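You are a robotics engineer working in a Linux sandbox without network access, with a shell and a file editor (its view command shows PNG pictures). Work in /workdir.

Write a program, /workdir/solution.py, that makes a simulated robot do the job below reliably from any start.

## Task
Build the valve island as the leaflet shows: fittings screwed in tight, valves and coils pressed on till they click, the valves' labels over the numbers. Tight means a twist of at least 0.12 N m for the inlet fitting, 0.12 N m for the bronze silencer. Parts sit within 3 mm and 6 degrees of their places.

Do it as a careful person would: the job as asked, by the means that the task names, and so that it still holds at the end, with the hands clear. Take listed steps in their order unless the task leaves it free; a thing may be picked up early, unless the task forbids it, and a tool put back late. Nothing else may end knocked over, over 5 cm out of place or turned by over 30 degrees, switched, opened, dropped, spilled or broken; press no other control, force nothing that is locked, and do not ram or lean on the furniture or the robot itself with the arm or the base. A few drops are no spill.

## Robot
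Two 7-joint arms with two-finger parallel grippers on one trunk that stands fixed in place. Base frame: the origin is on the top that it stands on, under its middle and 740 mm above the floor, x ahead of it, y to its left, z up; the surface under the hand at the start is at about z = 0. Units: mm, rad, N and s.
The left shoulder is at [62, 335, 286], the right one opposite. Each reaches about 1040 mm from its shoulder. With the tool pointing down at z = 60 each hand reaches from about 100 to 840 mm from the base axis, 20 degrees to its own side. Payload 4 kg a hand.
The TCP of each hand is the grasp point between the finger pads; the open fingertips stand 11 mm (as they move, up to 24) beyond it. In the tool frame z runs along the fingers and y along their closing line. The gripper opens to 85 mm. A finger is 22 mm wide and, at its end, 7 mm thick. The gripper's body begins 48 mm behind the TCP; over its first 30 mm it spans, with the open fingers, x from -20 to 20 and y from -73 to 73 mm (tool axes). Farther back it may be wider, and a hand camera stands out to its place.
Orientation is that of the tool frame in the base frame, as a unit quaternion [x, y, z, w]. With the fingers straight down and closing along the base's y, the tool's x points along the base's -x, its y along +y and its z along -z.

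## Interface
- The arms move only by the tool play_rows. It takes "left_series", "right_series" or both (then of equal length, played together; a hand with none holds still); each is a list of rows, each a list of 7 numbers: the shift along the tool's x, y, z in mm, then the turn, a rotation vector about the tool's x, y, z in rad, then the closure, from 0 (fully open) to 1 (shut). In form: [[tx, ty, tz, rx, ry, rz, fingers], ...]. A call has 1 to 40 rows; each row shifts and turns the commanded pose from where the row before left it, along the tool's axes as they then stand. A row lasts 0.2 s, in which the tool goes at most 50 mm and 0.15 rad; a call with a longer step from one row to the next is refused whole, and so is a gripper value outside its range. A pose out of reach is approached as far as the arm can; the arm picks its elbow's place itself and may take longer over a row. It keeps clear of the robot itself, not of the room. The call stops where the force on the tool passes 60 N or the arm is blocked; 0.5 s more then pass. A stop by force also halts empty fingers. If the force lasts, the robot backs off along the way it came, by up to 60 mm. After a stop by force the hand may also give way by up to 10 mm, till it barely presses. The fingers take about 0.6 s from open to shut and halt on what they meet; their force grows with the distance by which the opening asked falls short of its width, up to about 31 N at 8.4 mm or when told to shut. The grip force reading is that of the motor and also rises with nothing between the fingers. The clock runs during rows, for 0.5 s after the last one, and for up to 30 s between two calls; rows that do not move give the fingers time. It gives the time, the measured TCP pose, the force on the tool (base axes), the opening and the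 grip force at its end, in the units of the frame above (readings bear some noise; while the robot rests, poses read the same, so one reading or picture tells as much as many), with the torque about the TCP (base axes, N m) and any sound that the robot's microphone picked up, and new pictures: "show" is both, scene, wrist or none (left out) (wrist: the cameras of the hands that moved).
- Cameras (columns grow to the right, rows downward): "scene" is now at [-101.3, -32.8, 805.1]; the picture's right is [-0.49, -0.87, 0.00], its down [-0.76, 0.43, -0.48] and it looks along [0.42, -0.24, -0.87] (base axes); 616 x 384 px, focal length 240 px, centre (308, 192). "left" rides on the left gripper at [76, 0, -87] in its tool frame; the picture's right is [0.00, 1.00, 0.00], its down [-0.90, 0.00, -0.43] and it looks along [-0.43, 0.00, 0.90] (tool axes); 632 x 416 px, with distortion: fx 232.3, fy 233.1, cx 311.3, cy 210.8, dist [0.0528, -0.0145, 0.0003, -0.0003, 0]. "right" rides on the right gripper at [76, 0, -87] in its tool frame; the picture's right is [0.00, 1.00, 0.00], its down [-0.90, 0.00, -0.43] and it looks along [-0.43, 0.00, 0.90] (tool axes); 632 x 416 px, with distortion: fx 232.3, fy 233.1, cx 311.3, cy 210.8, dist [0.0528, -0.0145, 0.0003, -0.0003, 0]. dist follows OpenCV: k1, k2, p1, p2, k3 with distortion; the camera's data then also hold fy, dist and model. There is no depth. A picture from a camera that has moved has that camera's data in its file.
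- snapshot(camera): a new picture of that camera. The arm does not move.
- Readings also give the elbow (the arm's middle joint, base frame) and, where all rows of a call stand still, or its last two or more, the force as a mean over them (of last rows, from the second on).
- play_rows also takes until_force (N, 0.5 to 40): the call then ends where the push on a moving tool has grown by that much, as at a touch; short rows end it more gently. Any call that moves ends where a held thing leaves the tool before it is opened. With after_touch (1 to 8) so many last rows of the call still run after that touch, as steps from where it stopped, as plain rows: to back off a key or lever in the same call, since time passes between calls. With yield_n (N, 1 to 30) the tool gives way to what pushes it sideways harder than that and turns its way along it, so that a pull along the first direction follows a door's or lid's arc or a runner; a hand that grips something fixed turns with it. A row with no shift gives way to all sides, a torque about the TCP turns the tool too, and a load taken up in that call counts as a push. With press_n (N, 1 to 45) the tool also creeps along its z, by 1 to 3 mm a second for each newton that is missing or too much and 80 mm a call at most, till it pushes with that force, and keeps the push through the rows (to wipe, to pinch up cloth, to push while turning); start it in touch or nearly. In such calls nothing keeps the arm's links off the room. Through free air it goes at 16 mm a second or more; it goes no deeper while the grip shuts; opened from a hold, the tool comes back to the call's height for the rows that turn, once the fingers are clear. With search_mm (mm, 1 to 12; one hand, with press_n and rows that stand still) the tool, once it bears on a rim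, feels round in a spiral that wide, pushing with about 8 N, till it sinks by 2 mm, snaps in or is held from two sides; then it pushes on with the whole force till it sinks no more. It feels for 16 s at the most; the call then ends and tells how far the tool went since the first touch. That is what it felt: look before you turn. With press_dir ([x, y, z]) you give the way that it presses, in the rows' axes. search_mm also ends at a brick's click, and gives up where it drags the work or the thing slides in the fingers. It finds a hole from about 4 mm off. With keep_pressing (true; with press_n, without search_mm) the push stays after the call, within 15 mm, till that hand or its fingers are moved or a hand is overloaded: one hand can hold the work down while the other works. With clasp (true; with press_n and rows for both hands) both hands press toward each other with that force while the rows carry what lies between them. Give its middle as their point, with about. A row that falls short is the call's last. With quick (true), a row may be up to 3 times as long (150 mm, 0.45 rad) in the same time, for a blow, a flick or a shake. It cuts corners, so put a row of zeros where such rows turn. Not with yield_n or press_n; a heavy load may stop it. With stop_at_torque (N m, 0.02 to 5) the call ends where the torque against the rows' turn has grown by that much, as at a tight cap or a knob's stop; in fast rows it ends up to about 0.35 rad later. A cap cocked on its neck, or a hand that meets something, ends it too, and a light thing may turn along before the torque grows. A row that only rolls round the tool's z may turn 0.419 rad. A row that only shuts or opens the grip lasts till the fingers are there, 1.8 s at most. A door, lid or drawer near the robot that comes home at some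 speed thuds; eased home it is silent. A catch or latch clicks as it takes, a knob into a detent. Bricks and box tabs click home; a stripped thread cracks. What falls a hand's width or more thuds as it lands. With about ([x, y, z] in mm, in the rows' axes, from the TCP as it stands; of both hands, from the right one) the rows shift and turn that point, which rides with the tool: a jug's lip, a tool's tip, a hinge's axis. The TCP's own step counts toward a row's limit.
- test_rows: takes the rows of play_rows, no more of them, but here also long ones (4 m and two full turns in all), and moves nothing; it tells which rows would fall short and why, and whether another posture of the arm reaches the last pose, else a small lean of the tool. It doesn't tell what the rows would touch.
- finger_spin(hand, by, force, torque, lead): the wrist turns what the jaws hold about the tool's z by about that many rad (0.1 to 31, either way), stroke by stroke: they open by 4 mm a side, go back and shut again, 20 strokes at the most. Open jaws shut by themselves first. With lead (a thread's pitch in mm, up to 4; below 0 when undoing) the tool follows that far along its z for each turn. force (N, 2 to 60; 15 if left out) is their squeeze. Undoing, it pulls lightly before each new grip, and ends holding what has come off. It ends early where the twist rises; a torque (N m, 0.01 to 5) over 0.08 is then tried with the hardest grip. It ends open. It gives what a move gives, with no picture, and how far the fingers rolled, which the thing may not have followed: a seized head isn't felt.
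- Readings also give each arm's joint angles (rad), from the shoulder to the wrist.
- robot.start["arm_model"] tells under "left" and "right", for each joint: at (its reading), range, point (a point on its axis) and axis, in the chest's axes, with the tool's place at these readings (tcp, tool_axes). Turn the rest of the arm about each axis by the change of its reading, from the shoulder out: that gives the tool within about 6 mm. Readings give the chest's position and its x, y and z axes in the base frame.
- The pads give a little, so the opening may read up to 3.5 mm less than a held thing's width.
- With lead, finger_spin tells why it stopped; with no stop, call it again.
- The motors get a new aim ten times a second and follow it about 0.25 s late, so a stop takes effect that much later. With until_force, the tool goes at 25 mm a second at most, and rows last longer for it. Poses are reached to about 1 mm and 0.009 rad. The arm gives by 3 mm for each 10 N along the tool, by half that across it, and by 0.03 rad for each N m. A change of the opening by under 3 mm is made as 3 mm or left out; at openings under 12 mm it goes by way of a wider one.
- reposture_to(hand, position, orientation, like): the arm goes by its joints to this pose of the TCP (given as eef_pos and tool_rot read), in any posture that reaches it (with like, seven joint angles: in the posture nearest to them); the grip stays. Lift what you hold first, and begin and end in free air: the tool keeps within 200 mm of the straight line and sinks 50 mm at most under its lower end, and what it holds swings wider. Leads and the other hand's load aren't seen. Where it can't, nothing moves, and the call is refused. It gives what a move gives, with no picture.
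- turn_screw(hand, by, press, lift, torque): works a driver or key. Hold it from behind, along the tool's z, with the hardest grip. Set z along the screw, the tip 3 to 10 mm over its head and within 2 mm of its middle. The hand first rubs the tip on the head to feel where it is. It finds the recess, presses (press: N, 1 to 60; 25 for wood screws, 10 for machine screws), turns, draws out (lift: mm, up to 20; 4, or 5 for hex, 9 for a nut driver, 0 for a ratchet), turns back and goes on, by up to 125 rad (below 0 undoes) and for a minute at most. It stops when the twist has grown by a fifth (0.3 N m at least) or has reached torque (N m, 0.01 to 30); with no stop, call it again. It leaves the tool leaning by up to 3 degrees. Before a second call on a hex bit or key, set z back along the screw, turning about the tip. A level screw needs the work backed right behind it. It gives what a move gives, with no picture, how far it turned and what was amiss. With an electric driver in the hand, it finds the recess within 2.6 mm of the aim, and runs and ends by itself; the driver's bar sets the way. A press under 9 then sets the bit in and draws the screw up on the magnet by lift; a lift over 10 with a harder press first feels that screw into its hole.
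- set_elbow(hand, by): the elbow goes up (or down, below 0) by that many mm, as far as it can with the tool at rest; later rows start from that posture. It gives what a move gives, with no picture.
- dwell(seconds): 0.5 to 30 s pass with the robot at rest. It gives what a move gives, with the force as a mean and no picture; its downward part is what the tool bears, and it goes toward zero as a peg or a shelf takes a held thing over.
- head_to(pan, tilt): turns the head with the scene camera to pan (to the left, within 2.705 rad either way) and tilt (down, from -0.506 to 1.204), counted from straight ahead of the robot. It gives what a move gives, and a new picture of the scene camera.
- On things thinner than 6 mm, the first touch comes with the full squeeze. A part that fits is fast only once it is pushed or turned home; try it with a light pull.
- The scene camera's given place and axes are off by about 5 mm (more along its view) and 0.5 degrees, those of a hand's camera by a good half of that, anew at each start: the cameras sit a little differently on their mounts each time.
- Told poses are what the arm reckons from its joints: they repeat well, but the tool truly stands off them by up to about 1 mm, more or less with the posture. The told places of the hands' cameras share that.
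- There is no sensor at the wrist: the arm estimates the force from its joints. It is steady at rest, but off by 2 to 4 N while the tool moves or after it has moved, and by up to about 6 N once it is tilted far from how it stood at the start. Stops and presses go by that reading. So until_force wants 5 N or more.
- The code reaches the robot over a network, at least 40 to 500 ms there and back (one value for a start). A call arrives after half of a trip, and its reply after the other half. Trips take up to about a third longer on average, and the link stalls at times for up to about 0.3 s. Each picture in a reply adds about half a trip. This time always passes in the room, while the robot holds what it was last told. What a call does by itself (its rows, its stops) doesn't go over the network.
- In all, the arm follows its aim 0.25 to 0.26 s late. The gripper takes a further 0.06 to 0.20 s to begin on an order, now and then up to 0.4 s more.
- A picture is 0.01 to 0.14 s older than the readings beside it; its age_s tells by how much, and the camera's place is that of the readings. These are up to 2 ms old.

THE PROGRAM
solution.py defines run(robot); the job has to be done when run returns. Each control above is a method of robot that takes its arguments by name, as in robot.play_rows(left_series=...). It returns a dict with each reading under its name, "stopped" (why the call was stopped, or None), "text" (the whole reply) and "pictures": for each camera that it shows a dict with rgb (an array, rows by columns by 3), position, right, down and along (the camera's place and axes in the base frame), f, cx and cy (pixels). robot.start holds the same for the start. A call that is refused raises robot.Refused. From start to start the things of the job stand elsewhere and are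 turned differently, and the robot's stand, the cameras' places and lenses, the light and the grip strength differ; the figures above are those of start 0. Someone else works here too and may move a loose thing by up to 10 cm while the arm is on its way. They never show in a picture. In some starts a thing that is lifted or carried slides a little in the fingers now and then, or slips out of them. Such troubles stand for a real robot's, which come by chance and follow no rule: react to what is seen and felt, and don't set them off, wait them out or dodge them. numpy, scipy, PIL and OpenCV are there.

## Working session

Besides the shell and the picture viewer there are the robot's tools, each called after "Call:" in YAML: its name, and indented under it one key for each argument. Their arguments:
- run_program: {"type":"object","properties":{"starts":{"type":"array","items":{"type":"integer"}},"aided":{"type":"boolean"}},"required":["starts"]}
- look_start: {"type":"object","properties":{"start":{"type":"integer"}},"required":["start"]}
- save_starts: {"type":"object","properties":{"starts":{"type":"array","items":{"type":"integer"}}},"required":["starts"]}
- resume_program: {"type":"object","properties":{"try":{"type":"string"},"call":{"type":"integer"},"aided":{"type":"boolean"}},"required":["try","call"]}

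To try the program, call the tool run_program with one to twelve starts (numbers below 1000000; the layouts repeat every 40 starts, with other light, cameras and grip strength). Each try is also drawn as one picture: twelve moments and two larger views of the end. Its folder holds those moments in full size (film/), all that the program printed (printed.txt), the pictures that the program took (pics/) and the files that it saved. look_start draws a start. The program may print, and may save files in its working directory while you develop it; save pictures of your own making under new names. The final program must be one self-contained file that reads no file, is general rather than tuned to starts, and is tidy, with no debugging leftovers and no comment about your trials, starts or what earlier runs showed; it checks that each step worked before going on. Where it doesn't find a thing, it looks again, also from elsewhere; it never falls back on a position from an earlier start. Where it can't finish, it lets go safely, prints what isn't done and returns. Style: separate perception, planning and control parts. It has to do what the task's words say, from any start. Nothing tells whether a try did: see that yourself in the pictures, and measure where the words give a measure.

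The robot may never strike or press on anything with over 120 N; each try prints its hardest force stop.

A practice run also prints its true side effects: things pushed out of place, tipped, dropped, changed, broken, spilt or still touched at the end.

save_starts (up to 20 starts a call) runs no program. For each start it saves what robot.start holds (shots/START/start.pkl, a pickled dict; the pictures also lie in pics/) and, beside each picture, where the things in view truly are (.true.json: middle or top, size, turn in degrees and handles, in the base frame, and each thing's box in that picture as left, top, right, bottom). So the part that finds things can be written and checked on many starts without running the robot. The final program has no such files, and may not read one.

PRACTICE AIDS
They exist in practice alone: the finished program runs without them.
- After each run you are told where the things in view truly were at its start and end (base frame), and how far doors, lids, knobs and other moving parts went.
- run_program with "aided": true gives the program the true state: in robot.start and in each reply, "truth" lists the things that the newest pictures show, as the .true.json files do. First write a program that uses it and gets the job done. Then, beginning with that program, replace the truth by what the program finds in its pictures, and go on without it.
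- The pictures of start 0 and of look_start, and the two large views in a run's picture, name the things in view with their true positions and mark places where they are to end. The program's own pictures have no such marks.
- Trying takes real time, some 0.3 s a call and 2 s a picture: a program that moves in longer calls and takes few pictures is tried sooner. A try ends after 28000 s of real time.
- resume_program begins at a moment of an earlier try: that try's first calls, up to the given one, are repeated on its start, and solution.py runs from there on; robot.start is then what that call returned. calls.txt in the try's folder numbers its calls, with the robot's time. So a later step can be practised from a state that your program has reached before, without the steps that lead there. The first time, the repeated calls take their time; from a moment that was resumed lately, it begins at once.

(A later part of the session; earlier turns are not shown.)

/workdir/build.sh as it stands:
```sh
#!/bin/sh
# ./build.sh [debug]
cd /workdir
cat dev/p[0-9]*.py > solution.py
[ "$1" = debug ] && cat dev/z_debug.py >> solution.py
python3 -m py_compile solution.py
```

```bash
cd /workdir && cat dev/p6_control.py dev/z_debug.py
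```

```text
# ======================================================================================
# Control
# ======================================================================================

class Setback(Exception):
    """A step did not go as planned; the job goes on from what is then seen."""


class Refusal(Setback):
    """The robot refused a call and did not move."""


class Stuck(Exception):
    """The job cannot be finished."""


class Rig:
    """The robot's controls, with its newest readings and the poses last asked of its hands."""

    def __init__(self, robot):
        self.robot, self.state, self.sounds = robot, robot.start, []
        chest = pose(np.array(self.state["chest axes"]).T, self.state["chest position"])
        self.arms = {hand: Arm(self.state["arm_model"][hand], chest) for hand in HANDS}
        self.aims = {hand: self.tool(hand) for hand in HANDS}
        self.closures = dict.fromkeys(HANDS, 0.0)

    def tool(self, hand):
        return pose(Rotation.from_quat(self.state[hand + "_tool_rot"]).as_matrix(), self.state[hand + "_eef_pos"])

    def height(self, hand):
        return self.state[hand + "_eef_pos"][2]

    def joints(self, hand):
        return np.array(self.state[hand + "_joint angles"])

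    def width(self, hand):
        return float(np.clip(self.state[hand + "_width"], 0, FULL_OPENING))

    def holds(self, hand):
        return self.width(hand) > 4 and self.closures[hand] == 1

    def clicked(self):
        return any(word in str(sound) for sound in self.sounds for word in ("snap", "click"))

    def call(self, control, **arguments):
        try:
            reply = getattr(self.robot, control)(**arguments)
        except self.robot.Refused as refusal:
            raise Refusal(f"{control} was refused: {refusal}") from None
        self.state = {**self.state, "stopped": None, **reply}
        self.sounds += [reply["heard"]] if "heard" in reply else []
        return reply

    def picture(self, camera):
        return self.call("snapshot", camera=camera)["pictures"][camera]

    def turn_head(self, pan):
        return self.call("head_to", pan=pan, tilt=self.state["head pan, tilt"][1])["pictures"]["scene"]

    def arrive(self, hand, goal):
        """Notes where the hand is now aimed; returns whether that is the goal."""
        tool = self.tool(hand)
        there = not self.state["stopped"] and distance(tool, goal) < 5 and angle_between(tool, goal) < 0.04
        self.aims[hand] = goal if there else tool
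        return there

    def slide(self, hand, goal, step=40.0, **options):
        """Moves the tool straight towards a pose, by that many mm a row; returns whether it got there."""
        start = self.aims[hand]
        count = int(max(distance(start, goal) / step, angle_between(start, goal) / 0.12)) + 1
        way = [blend(start, goal, k / count) for k in range(count + 1)]
        rows = [[*(inverse(a) @ b)[:3, 3].tolist(), *rotation_between(a, b).tolist(), self.closures[hand]]
                for a, b in zip(way, way[1:])]
        for first in range(0, count, 40):
            self.call("play_rows", **{hand + "_series": rows[first:first + 40]}, **options)
            if not self.arrive(hand, way[min(first + 40, count)]):
                return False
        return True

    def glide(self, hand, goal, step=40.0, **options):
        """Moves the tool straight to a pose, with a second go if it fell short and nothing stopped it."""
        for _ in range(2):
            if self.slide(hand, goal, step, **options):
                return
            if self.state["stopped"]:
                break
        raise Setback(f"the {hand} hand fell short: {self.state['stopped'] or 'out of reach'}")

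    def feel(self, hand, goal, step=4.0):
        """Moves gently towards a pose until the hand bears on something; returns how far it fell short."""
        for _ in range(4):
            before = self.tool(hand)
            if self.slide(hand, goal, step, until_force=7) or distance(self.tool(hand), before) < 1.5:
                break
        return distance(self.tool(hand), goal)

    def stay(self, hand, count=1, **options):
        return self.call("play_rows", **{hand + "_series": [[0.0] * 6 + [self.closures[hand]]] * count}, **options)

    def grip(self, hand, opening):
        closure = 1 - min(opening / FULL_OPENING, 1.0)
        if closure != self.closures[hand]:
            self.closures[hand] = closure
            self.stay(hand)

    def swing(self, hand, start, goal, tool, insist):
        """Goes from posture to posture by the joints, in halves where the robot won't go in one.

        If it is to insist, it feels its way through short stretches that the robot refuses.
        """
        tools = self.arms[hand].forward(np.linspace(start, goal, 13))[0]
        way, end = tools[:, :3, 3], tools[-1] if tool is None else tool
        stray = np.linalg.norm(way - np.linspace(way[0], way[-1], 13), axis=1).max()
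        if stray < 130 and way[:, 2].min() > min(way[0, 2], way[-1, 2]) - 25:
            try:
                return self.reposture(hand, goal, end)
            except Refusal:
                if sweep(start, goal) < 1 and not insist:
                    raise
        if sweep(start, goal) < 0.35:
            return self.glide(hand, end, 5, until_force=15)
        self.swing(hand, start, (start + goal) / 2, None, insist)
        self.swing(hand, (start + goal) / 2, goal, tool, insist)

    def reposture(self, hand, goal, tool):
        self.call("reposture_to", hand=hand, position=tool[:3, 3].tolist(),
                  orientation=Rotation.from_matrix(tool[:3, :3]).as_quat().tolist(), like=goal.tolist())
        if not self.arrive(hand, tool) or np.abs(self.joints(hand) - goal)[[3, 5]].max() > 0.5:
            raise Setback(f"the {hand} arm did not reach its posture: {self.state['stopped']}")

    def follow(self, hand, route, tool, insist):
        """Takes a hand along a route that ends at that tool pose."""
        rise, postures, drop = route
        if rise:
            self.glide(hand, raised(self.aims[hand], rise))
        for k in range(1, len(postures)):
            self.swing(hand, postures[k - 1], postures[k], raised(tool, drop) if k == len(postures) - 1 else None, insist)
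        if drop:
            self.glide(hand, tool, 25)

    def probe(self, hand):
        """Feels round for the hole under the held thing and pushes it in lightly; returns whether it felt one."""
        reply = self.stay(hand, 6, press_n=10, press_dir=(-self.aims[hand][2, :3]).tolist(), search_mm=4)
        self.aims[hand] = self.tool(hand)
        return "sank" in (reply["stopped"] or "")

    def press(self, hand, pushes):
        """Pushes straight down until something clicks, then eases off; returns whether it clicked.

        Each push is a force and a level offset to which the hand strains meanwhile.
        """
        axes, strained = self.aims[hand][:3, :3], np.zeros(3)

        def push(force, offset):
            count = int(np.ceil(np.linalg.norm(offset - strained) / 0.75))
            steps = [(offset - strained) @ axes / max(count, 1)] * count + [np.zeros(3)] * max(2, 6 - count)
            rows = [[*step.tolist(), 0.0, 0.0, 0.0, self.closures[hand]] for step in steps]
            self.call("play_rows", **{hand + "_series": rows}, press_n=force, press_dir=(-axes[2]).tolist())
            return offset

        for force, offset in pushes:
            strained = push(force, offset)
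            if self.clicked() or self.state["stopped"]:
                break
        push(3, np.zeros(3))
        self.aims[hand] = self.tool(hand)
        return self.clicked()

    def spin(self, hand, angle, **options):
        """Turns the held thing along its thread; returns how far it went and whether the torque was reached."""
        reply = self.call("finger_spin", hand=hand, by=angle, force=25, **options)
        self.aims[hand], self.closures[hand] = self.tool(hand), 1 - self.width(hand) / FULL_OPENING
        return abs(reply.get("fingers rolled", 0)), "torque asked for" in (reply["stopped"] or "")




# ---- development only ----
import pickle, time, os
np.set_printoptions(precision=1,suppress=True,linewidth=200)
_START=int(os.getcwd().split('start')[-1]) if 'start' in os.getcwd() else 0
_LOG=open('log.txt','w',buffering=1); _N=[0]; _JOB=[None]; _print=print
def log(*a): _print(*a,file=_LOG)
def print(*a):
    log('>>',*a)
    if str(a[0]).startswith(('Gave','The valve island')): _print(' '.join(map(str,a))[:110])
def _pp(T): return '%s z%s x%.0f'%(T[:3,3],np.round(T[:3,2],2).tolist(),bearing(T[:3,0])/DEG)
_call=Rig.call
def call(self,control,**k):
    h=k.get('hand') or k.get('camera') or ('left' if 'left_series' in k else 'right')
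    try: r=_call(self,control,**k)
    except Refusal as e:
        log('  REFUSED',h,str(e)[:200],self.state[h+'_eef_pos'],self.joints(h).round(2).tolist(),np.round(k.get('position',0)).tolist(),np.round(k.get('like',0),2).tolist()); raise
    _N[0]+=1
    ex={a:b for a,b in r.items() if not a.startswith(('right joints','left joints','left_','right_','chest','head','time','text','stopped','pictures','truth','hardest','stops so'))}
    opt={a:b for a,b in k.items() if a in('until_force','press_n','search_mm','torque')}
    if control not in('snapshot','head_to') and h in HANDS: log(' ',_N[0],'%.0f'%r['time'],control[:4],h[0],np.array(r[h+'_eef_pos']),'w',r[h+'_width'],'F',r[h+'_contact_force'],*([opt] if opt else []),*([r['stopped'][:130]] if r['stopped'] else []),*([ex] if ex else []),*([r[h+'_joint angles'][6]] if control=='finger_spin' else []))
    return r
Rig.call=call
def _dump(b): return dict(manifold=b.manifold,rack=b.rack,ceiling=b.ceiling.astype(np.uint16),bare=b.bare,seen=b.seen,sharp=b.sharpness.astype(np.float16),
        parts=[(p.kind.name,p.pose,p.seat and p.seat.name,p.hand,p.label,p.scale) for p in b.parts],merits=[p.merit for p in b.parts],grasp=b.held() and tuple(b.held().grasp))
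_hv=Scout.hand_view
def hand_view(self,hand):
    v,tool=_hv(self,hand); st=self.rig.state; pic=dict(st['pictures'][hand]); pic['rgb']=cv2.imencode('.png',np.ascontiguousarray(pic['rgb'][...,:3]))[1]
    pickle.dump(dict(pic=pic,hand=hand,tool=tool,camera=v.camera,mat=v.known_mat,width=self.rig.width(hand),joints={h:self.rig.joints(h) for h in HANDS},truth=st.get('truth'),**_dump(self.bench)),open('v%04d.pkl'%_N[0],'wb'))
    log(' ',_N[0],'view',hand[0],v.eye,'cpu %.0f'%time.process_time())
    return v,tool
Scout.hand_view=hand_view
def _wrap(cls,name,before=None,after=None):
    f=getattr(cls,name)
    def g(*a,**k):
        if before: before(*a,**k)
        r=f(*a,**k)
        if after: after(r,*a,**k)
        return r
    setattr(cls,name,g)
_wrap(Fitter,'take',lambda j,p,t: log('TAKE',p.kind.name,_pp(p.pose),t.hand,'tool',_pp(grasp_frame(p.kind,p.pose)@t.grasp.tool),'w',t.grasp.width,t.grasp.gap,'->','seat' if t.seat else rest_of(t.place),t.place[:3,3],'label %.1f'%p.label,'cpu %.0f'%time.process_time()))
_wrap(Fitter,'put',lambda j,p,pl,s: log('PUT',p.kind.name,_pp(pl),'tool',_pp(pl@p.grasp.tool),s and s.name))
_wrap(Bench,'discover',after=lambda r,b,v,d: (r or d) and log('    found',[(p.kind.name,rest_of(p.pose)[0],p.middle[:2].round().tolist(),round(float(p.merit),2)) for p in r],'doubted',[(p.kind.name,p.middle[:2].round().tolist()) for p in d]))
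_wrap(Bench,'forget',lambda b,p: log('    forget',p.kind.name,p.middle))
_wrap(Fitter,'exact_place',after=lambda r,j,v,t: log('    place off',r[:3,3]-t.place[:3,3]))
_wrap(Scout,'survey',after=lambda r,s: (pickle.dump(_dump(s.bench),open('bench.pkl','wb')),log('SURVEY missing',[k.name for k in s.bench.missing()],'rack',s.bench.rack is not None,'t',s.rig.state['time'])))
_lih=locate_in_hand
def locate_in_hand(view,kind,tool,grasp):
    T=_lih(view,kind,tool,grasp); held=inverse(grasp.tool); H=inverse(tool)@T; m=kind.shape.middle; v=copy(view); v.robot,v.things=[(finger_outline(grasp.width),tool)],[]; s=Sighting(v,kind,T)
    log('    in hand',carry(H,m)-carry(held,m),'tip %.0f'%(np.arcsin(np.cross(held[:3,2],H[:3,2])[1])/DEG),'paint %.2f edge %.2f share %.2f'%(s.paint,s.edge,s.share)); return T
_wrap(Bench,'discover_fallen',after=lambda r,b,v,k,c: log('    FALLEN',k.name,c,[(_pp(p.pose),round(float(p.merit),2)) for p in b.loose(k) if p.middle[2]>16+10*(k.family=='valve')]))
_wrap(Planner,'gets_hemmed_in',after=lambda r,P,p: r and log('    HEMMED',p.kind.name,p.middle))
_wrap(Scout,'search_near',lambda s,k: log('SEARCH',k.name))
if _START//1000==6:
    _rng=np.random.default_rng(_START); _dropped=set(); _put=Fitter.put
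    def put(self,part,place,seat):
        if seat and seat.name not in _dropped and (part.kind is not COIL or _rng.random()<0.7):
            _dropped.add(seat.name); h=part.hand; d=_rng.normal(size=3)*(15,15,0)+(0,0,_rng.uniform(0,30))
            self.rig.glide(h,shift(*d)@self.rig.aims[h]); log('FORCED DROP',seat.name,d); self.rig.grip(h,45); self.rig.stay(h,8); self.rig.grip(h,0); self.check_hold(part)
        return _put(self,part,place,seat)
    Fitter.put=put
_wrap(Job,'__init__',after=lambda r,j,robot: _JOB.__setitem__(0,j))
_run=run
def run(robot):
    try: _run(robot)
    finally: log('END cpu %.0f'%time.process_time())
if _START//1000==1: SEATS[:]=[SEATS[k] for k in (3,4,9,10,11)]
if _START//1000==2: SEATS[:]=[SEATS[k] for k in (1,)]
if _START//1000==3 or _START//500==13: SEATS[:]=SEATS[3:]
if _START//1000==4: SEATS[:]=[]
if _START//500==12: SEATS[:]=SEATS[:7]
if _START//1000==6:
    _fill=Job.fill; ATTEMPTS=9
    def fill(self,seat):
        if seat.kind is COIL and not any(p.seat and p.kind.stems and abs(p.seat.place[1,3]-seat.place[1,3])<1 for p in self.bench.parts): return
        try: _fill(self,seat)
        except Stuck as e: print('Gave up',seat.name,e)
    Job.fill=fill
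    def search(self,kind):
        self.search_near(kind)
        if not self.bench.loose(kind): raise Stuck('not found')
    Scout.search=search
```

```bash
cd /workdir && cat dev/p7_job.py
```

```text
# ======================================================================================
# The job
# ======================================================================================

class Pilot:
    """Gets the arms about, one at a time."""

    def __init__(self, rig, bench):
        self.rig, self.bench, self.busy = rig, bench, None

    def planner(self):
        return Planner(self.rig.arms, self.bench, {hand: self.rig.joints(hand) for hand in HANDS}, self.busy)

    def drive(self, trip):
        """Makes a trip, with more room or by feel if the robot refuses the way, and with less room if there is none."""
        for margin, insist in ((MARGIN, False), (50, False), (MARGIN, True), (LEAST_MARGIN, True)):
            route = self.planner().route(trip, margin)
            if route:
                with suppress(Refusal):
                    return self.rig.follow(trip.hand, route, trip.tool, insist)
        raise Setback(f"no way was found for the {trip.hand} arm")

    def park(self, hand):
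        self.drive(self.planner().parking(hand))

    def travel(self, trip):
        if self.busy not in (None, trip.hand):
            self.park(self.busy)
        self.busy = trip.hand
        self.drive(trip)


class Scout:
    """Takes pictures where they are wanted and keeps the bench up to date."""

    def __init__(self, rig, bench, pilot):
        self.rig, self.bench, self.pilot, self.scene_mat = rig, bench, pilot, None
        self.cameras = {hand: HandCamera() for hand in HANDS}
        for hand in HANDS:
            self.cameras[hand].learn(rig.state["pictures"][hand], rig.width(hand))

    def robot_outline(self, looking=None):
        """The robot's shapes, but for the hand that is looking."""
        return self.bench.robot_body + [link for hand, arm in self.rig.arms.items() for link
                                        in arm.outline(self.rig.joints(hand), 12)[:3 if hand == looking else None]]

    def scene_view(self, picture):
        view = View(picture, told_camera(picture), self.robot_outline(), self.bench.things(), self.scene_mat)
        self.scene_mat = view.mat
        self.bench.carve(view)
        return view

    def glance(self):
        """Sees from the head whether anything big has been moved."""
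        self.scene_view(self.rig.picture("scene"))

    def hand_view(self, hand):
        """A new picture from a hand, and that hand's pose as it was taken."""
        picture, camera, width = self.rig.picture(hand), self.cameras[hand], self.rig.width(hand)
        camera.learn(picture, width)
        tool = told_camera(picture) @ inverse(HAND_CAMERA)
        tool[:3, 3] = self.rig.tool(hand)[:3, 3]
        robot = [(hand_outline(round(width)), tool)] + self.robot_outline(hand)
        view = View(picture, tool @ camera.place, robot, self.bench.things(), camera.mat)
        camera.mat = view.mat
        return view, tool

    def view_after(self, trip):
        if not trip:
            raise Setback("no place was found to look from")
        self.pilot.travel(trip)
        self.rig.grip(trip.hand, FULL_OPENING)
        return self.hand_view(trip.hand)[0]

    def look(self, target, far, **wishes):
        return self.view_after(self.pilot.planner().look(target, far, **wishes))

    def find_manifold(self):
        """Clears the head's view, finds the manifold roughly from there and exactly from a hand."""
        bench = self.bench
        self.scene_view(self.rig.state["pictures"]["scene"])
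        for hand in HANDS:
            self.pilot.park(hand)
        self.pilot.busy = "right"
        for pan in (self.rig.state["head pan, tilt"][0], 0.0, 0.6, -0.6):
            rough, score = find_block(self.scene_view(self.rig.turn_head(pan)), MANIFOLD, (300, 0), 550)
            if score < 0.4:
                continue
            bench.manifold, target, sides = rough, carry(rough, DECK * Z), []
            self.scene_view(self.rig.turn_head(bearing(target + 300 * X)))
            for _ in range(3):
                view = self.look(target, 250, shun=sides)
                sides.append(unit(view.eye - target))
                fitted, support = fit_block(view, MANIFOLD, find_block(view, MANIFOLD, target, 30)[0])
                if support > 0.45:
                    bench.manifold = fitted
                    return bench.absorb(view)
            bench.manifold = None
        raise Setback("the manifold was not found")

    def scan(self, area, far, done):
        """Looks at an area of the bench, from the manifold outward, until done or all of it is seen."""
        bench, wanted, failures = self.bench, far / 182, 0
        nearness = np.exp(-np.linalg.norm(CELLS - bench.manifold[:3, 3], axis=-1) / 250)
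        for _ in range(30):
            unseen = np.float32(area() & (bench.sharpness > wanted))
            if done() or unseen.sum() < 4 or failures > 5:
                return
            worth = cv2.GaussianBlur(unseen, (0, 0), 0.025 * far) * unseen * nearness
            target = CELLS[np.unravel_index(worth.argmax(), MAP_SIZE)]
            try:
                bench.absorb(self.look(target + 10 * Z, far))
            except Setback:
                failures += 1
            bench.sharpness[around(target, 50) & (bench.sharpness > wanted)] = wanted

    def survey(self):
        """Looks wherever something unknown lies, until the rack and all the parts are known."""
        bench = self.bench

        def done():
            return bench.rack is not None and not bench.missing() and not bench.unsure()

        for area, far in ((bench.sighted_strays, 300), (bench.sighted_strays, 200), (bench.unexplained, 300)):
            self.scan(area, far, done)

    def search_near(self, kind):
        """Looks for a missing part where something unknown lies, then on the island and the rack."""
        bench, missing = self.bench, self.bench.missing().count(kind)

        def found():
            return bench.missing().count(kind) < max(missing, 1)

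        for area in (bench.sighted_strays, bench.unexplained):
            self.scan(area, 300, found)
        places = [carry(bench.manifold, (0, y, DECK + 15)) for y in (-85, 85)] + [T[:3, 3] for T in bench.rack_places()[1:2]]
        for place in places:
            with suppress(Setback):
                views = []
                while len(views) < 2 and not found():
                    views.append(self.look(place, 220, shun=[unit(view.eye - place) for view in views]))
                    bench.absorb(views[-1])
                if not found():
                    bench.discover_fallen(views, kind, place)

    def search(self, kind):
        """Looks everywhere, and more than once, until a loose part of a kind is known."""
        bench = self.bench
        for _ in range(2):
            self.search_near(kind)
            for area, far in ((bench.strays, 200), (bench.searched_area, 300), (bench.searched_area, 200)):
                self.scan(area, far, lambda: bench.loose(kind))
            if bench.loose(kind):
                return
            bench.sharpness[:] = np.inf
            self.glance()
        raise Stuck(f"no {kind.name} was found")

    def read_label(self, part):
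        """Looks at whichever end of a valve is easier to see."""
        planner = self.pilot.planner()
        trips = [planner.look(carry(part.pose, (41 * end, 0, 17)), 170, facing=end * part.pose[:3, 0])
                 for end in (-1, 1)]
        part.label_looks += 1
        self.bench.absorb(self.view_after(min(filter(None, trips), default=None,
                                              key=lambda trip: planner.effort(trip.hand, trip.posture))))


ENTRY = {"valve": PIN_HEIGHT, "coil": STEM_TOP - VALVE_TOP, "fitting": THREAD}
PRESS_FORCES = {"valve": (27, 34), "coil": (18, 27, 35)}
STRAINS = {"valve": [(0, 0), (0, 4), (0, -4), (0, 8), (0, -8), (6, 0), (-6, 0)], "coil": [(0, 0)]}
TORQUE, PITCH, LEAST_TURN = 0.2, 1.5, 12.0
PAD_GIVE = 3.5
ATTEMPTS = 24


class Fitter:
    """Takes parts, carries them, and puts them down or fastens them."""

    def __init__(self, rig, bench, pilot, scout):
        self.rig, self.bench, self.pilot, self.scout = rig, bench, pilot, scout

    def check_hold(self, part):
        if not self.rig.holds(part.hand):
            raise Setback(f"the {part.kind.name} has left the fingers")
        if self.rig.width(part.hand) < part.grasp.width - PAD_GIVE:
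            part.grasp = narrowed(part, self.rig.width(part.hand))

    def take(self, part, transfer):
        """Grips a part after a last look at it."""
        hand, grasp, rig, bench = transfer.hand, transfer.grasp, self.rig, self.bench
        planned, opening = grasp_frame(part.kind, part.pose) @ grasp.tool, grasp.width + grasp.gap
        rig.grip(hand, opening)
        self.pilot.travel(Trip(hand, planned @ shift(z=-HOVER), transfer.pick_postures[1], hand_points(opening), None))
        part.scale = np.inf
        if part not in bench.absorb(self.scout.hand_view(hand)[0]):
            bench.forget(part)
            raise Setback(f"the {part.kind.name} is not where it was")
        frame = grasp_frame(part.kind, part.pose)
        tool = frame @ grasp.tool
        if (distance(tool, planned) > 15 or angle_between(tool, planned) > 0.3
                or not self.pilot.planner().admits(part, hand, grasp, frame, transfer.pick_postures, grasp.gap)):
            raise Setback(f"the {part.kind.name} wants another grasp")
        rig.glide(hand, tool @ shift(z=-48))
        if rig.feel(hand, tool) > 3:
            raise Setback(f"the fingers met something by the {part.kind.name}")
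        rig.grip(hand, 0)
        if abs(rig.width(hand) - grasp.width) > PAD_GIVE:
            bench.forget(part)
            raise Setback(f"the fingers missed the {part.kind.name}")
        offset = carry(inverse(tool), rig.tool(hand)[:3, 3]) * (1, 0, 1)
        part.hand, part.grasp = hand, grasp._replace(tool=grasp.tool @ shift(*offset))

    def lift(self, part):
        self.bench.lift(part)
        self.rig.glide(part.hand, raised(self.rig.aims[part.hand], HOVER), 20)

    def deliver(self, part, stages):
        """Carries the held part as far through the stages as can be, and puts it there."""
        hand, kind = part.hand, part.kind
        for _ in range(4):
            transfer = self.pilot.planner().delivery(part, stages)
            if not transfer:
                break
            self.pilot.travel(Trip(hand, raised(transfer.place @ part.grasp.tool, HOVER), transfer.put_postures[2],
                                   load_points(kind, part.grasp), part))
            self.check_hold(part)
            part.pose = self.rig.tool(hand) @ inverse(part.grasp.tool)
            view, tool = self.scout.hand_view(hand)
            part.pose = locate_in_hand(view, kind, tool, part.grasp)
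            turned = part.read_label(view)
            part.grasp = regrasped(part, tool)
            self.bench.absorb(view)
            transfer = transfer._replace(grasp=part.grasp, place=self.exact_place(view, transfer))
            if not turned and (part.grasp.fits or not transfer.seat) and self.pilot.planner().has_room(part, transfer):
                return self.put(part, transfer.place, transfer.seat)
        raise Setback(f"no place was found for the {kind.name}")

    def exact_place(self, view, transfer):
        bench = self.bench
        if transfer.seat:
            return locate_seat(view, bench, MANIFOLD) @ inverse(bench.manifold) @ transfer.place
        if in_rack(transfer.place):
            return locate_seat(view, bench, RACK) @ inverse(bench.rack) @ transfer.place
        return transfer.place

    def put(self, part, place, seat):
        self.set_down(part, place, ENTRY[part.kind.family] if seat or in_rack(place) else 0.0)
        self.leave(part, place, seat)

    def set_down(self, part, place, entry):
        """Lowers the held part until it bears on something, and into a hole or on to a stem if it has that far to enter."""
        hand, rig, tool = part.hand, self.rig, place @ part.grasp.tool
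        rig.glide(hand, raised(tool, HOVER - 12))
        rig.glide(hand, raised(tool, entry + 14), 15)
        rig.sounds.clear()
        if rig.feel(hand, raised(tool, -2)) < 1.2:
            rig.feel(hand, raised(tool, -8), 1.5)
        self.check_hold(part)
        home, allowance = (place @ part.grasp.tool)[2, 3], entry + 9
        if entry and part.kind.family != "valve":
            is_in = rig.height(hand) - home < (2 if in_rack(place) else entry - 2.5) or rig.probe(hand)
            allowance = entry + (1 if is_in else -1.5)
        if rig.height(hand) - home > allowance:
            raise Setback(f"the {part.kind.name} did not get down to its place")

    def leave(self, part, place, seat):
        """Fastens the held part if it is at its seat, lets go and looks."""
        hand, kind = part.hand, part.kind
        if seat and (self.screw_in if kind.family == "fitting" else self.press_on)(part):
            part.seat, place = seat, self.bench.manifold @ seat.place
        self.let_go(part, place)
        if part not in self.bench.absorb(self.scout.hand_view(hand)[0]) and not part.seat:
            raise Setback(f"the {kind.name} does not sit as it was put")

    def press_on(self, part):
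        """Presses the held part home, straining to and fro if need be, until it clicks."""
        family = part.kind.family
        pushes = product(PRESS_FORCES[family], [self.bench.manifold[:3, :2] @ strain for strain in STRAINS[family]])
        if not self.rig.press(part.hand, pushes):
            raise Setback(f"the {part.kind.name} did not click")
        return True

    def screw_in(self, part):
        """Centres the hand on the fitting that it holds in its port and turns it; returns whether it is tight.

        A fitting that is tight too soon is cocked, and is screwed out again.
        """
        hand, rig, tool, turned = part.hand, self.rig, self.rig.tool(part.hand), 0.0
        rig.grip(hand, HEXAGON_WIDTH + NARROW_GAP)
        rig.glide(hand, screwing_pose(tool, tool @ inverse(part.grasp.tool)), 4)
        for _ in range(4):
            angle, is_tight = rig.spin(hand, 31, torque=TORQUE, lead=PITCH)
            turned += angle
            if is_tight and turned < LEAST_TURN:
                rig.spin(hand, -turned - 7, torque=2 * TORQUE, lead=-PITCH)
            if is_tight:
                return turned >= LEAST_TURN
        return False

    def let_go(self, part, place):
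        hand, rig = part.hand, self.rig
        rig.grip(hand, max(rig.width(hand), part.grasp.width + NARROW_GAP))
        part.hand, part.pose, part.scale = None, place, np.inf
        rig.glide(hand, rig.aims[hand] @ shift(z=-HOVER), 22)

    def recover(self):
        """After a setback: lifts a held part, or else gets the hand clear and looks."""
        rig, hand, part = self.rig, self.pilot.busy, self.bench.held()
        if part and rig.holds(hand):
            rig.slide(hand, raised(rig.aims[hand], max(130 - rig.height(hand), 0)), 20)
            if not rig.state["stopped"]:
                return
        if part:
            part.hand, part.pose = None, rig.tool(hand)
            self.bench.forget(part)
        if rig.closures[hand] == 1:
            rig.grip(hand, rig.width(hand) + WIDE_GAP)
        if rig.height(hand) < 100:
            rig.slide(hand, rig.aims[hand] @ shift(z=-50), 20)
        self.bench.absorb(self.scout.hand_view(hand)[0])

    def put_away(self):
        """Sets a part that is still held down on the bench, or failing that on what is under it."""
        part = self.bench.held()
        if part:
            with suppress(Setback):
                self.deliver(part, self.pilot.planner().stages(part, None))
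        if part and part.hand:
            self.rig.feel(part.hand, raised(self.rig.aims[part.hand], -self.rig.height(part.hand)))
            self.let_go(part, self.rig.tool(part.hand) @ inverse(part.grasp.tool))


class Job:
    """Looks, plans and moves in turn until every seat has its part."""

    def __init__(self, robot):
        self.rig = Rig(robot)
        self.bench = Bench([(MAST, np.eye(4))] + [(COLUMN, shift(*arm.foot)) for arm in self.rig.arms.values()])
        self.pilot = Pilot(self.rig, self.bench)
        self.scout = Scout(self.rig, self.bench, self.pilot)
        self.fitter = Fitter(self.rig, self.bench, self.pilot, self.scout)

    def move(self, errand):
        part, stages, transfer = errand
        try:
            self.fitter.take(part, transfer)
            if in_port(part, transfer) and part.failures.total() % 3 < 2:
                return self.fitter.leave(part, part.pose, transfer.seat)
            self.fitter.lift(part)
            self.fitter.deliver(part, stages)
        except Setback:
            part.failures[transfer.hand, id(transfer.grasp)] += 1
            raise

    def advance(self, seat):
        """Brings a part a step nearer to a seat, or makes room for that."""
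        bench, held = self.bench, self.bench.held()
        if held:
            held.failures["delivery"] += 1
            again = held.kind is seat.kind and held.failures["delivery"] % 2
            return self.fitter.deliver(held, self.pilot.planner().stages(held, seat if again else None))
        self.scout.glance()
        if not bench.loose(seat.kind):
            self.scout.search(seat.kind)
        while bench.lost:
            self.scout.search_near(bench.lost.pop())
        planner, tool = self.pilot.planner(), self.rig.tool(self.pilot.busy)
        for part in bench.loose():
            errand = not part.is_vetted and part.kind is not seat.kind and planner.gets_hemmed_in(part) and planner.removal(part)
            part.is_vetted = part.kind is not seat.kind
            if errand:
                return self.move(errand)
        parts = sorted(bench.loose(seat.kind), key=lambda part: (
            part.failures.total() // 2, part.middle[2] < DECK, rest_of(part.pose) != "upright", distance(part.pose, tool)))
        for part in parts:
            stages = planner.stages(part, seat)
            transfer = planner.transfer(part, stages)
            if transfer and transfer.seat and part.label < 0.9 and part.label_looks < 2:
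                return self.scout.read_label(part)
            if transfer:
                return self.move(Errand(part, stages, transfer))
        errand = next(filter(None, map(planner.clearing, parts)), None)
        if errand:
            return self.move(errand)
        for part in parts[:1]:
            bench.absorb(self.scout.look(part.middle, 200))
        raise Setback(f"no {seat.kind.name} can be brought to its seat")

    def fill(self, seat):
        for _ in range(ATTEMPTS):
            try:
                self.advance(seat)
            except Setback as setback:
                print("Setback:", setback)
                with suppress(Setback):
                    self.fitter.recover()
            if self.bench.is_filled(seat):
                return print(f"The {seat.name} is fitted.")
        raise Stuck(f"too many setbacks with the {seat.name}")

    def build(self):
        self.scout.find_manifold()
        self.scout.survey()
        for seat in SEATS:
            self.fill(seat)

    def finish(self):
        """Leaves the hands empty and clear of the work."""
        with suppress(Setback):
            self.fitter.put_away()
        with suppress(Setback):
            self.pilot.park(self.pilot.busy or "right")


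def run(robot):
    job = Job(robot)
    try:
        job.build()
    except (Setback, Stuck) as reason:
        print("Gave up:", reason)
    job.finish()
    undone = [seat.name for seat in SEATS if not job.bench.is_filled(seat)]
    print("Not done: " + ", ".join(undone) if undone else "The valve island is built.")
```

```bash
cd /workdir && cp -r dev tmp/dev_c8 && ./build.sh debug && df -h /workdir | tail -1 && du -sh runs
```

```text
/dev/vda        252G  5.8G   76G   8% /
4.3G	runs
```

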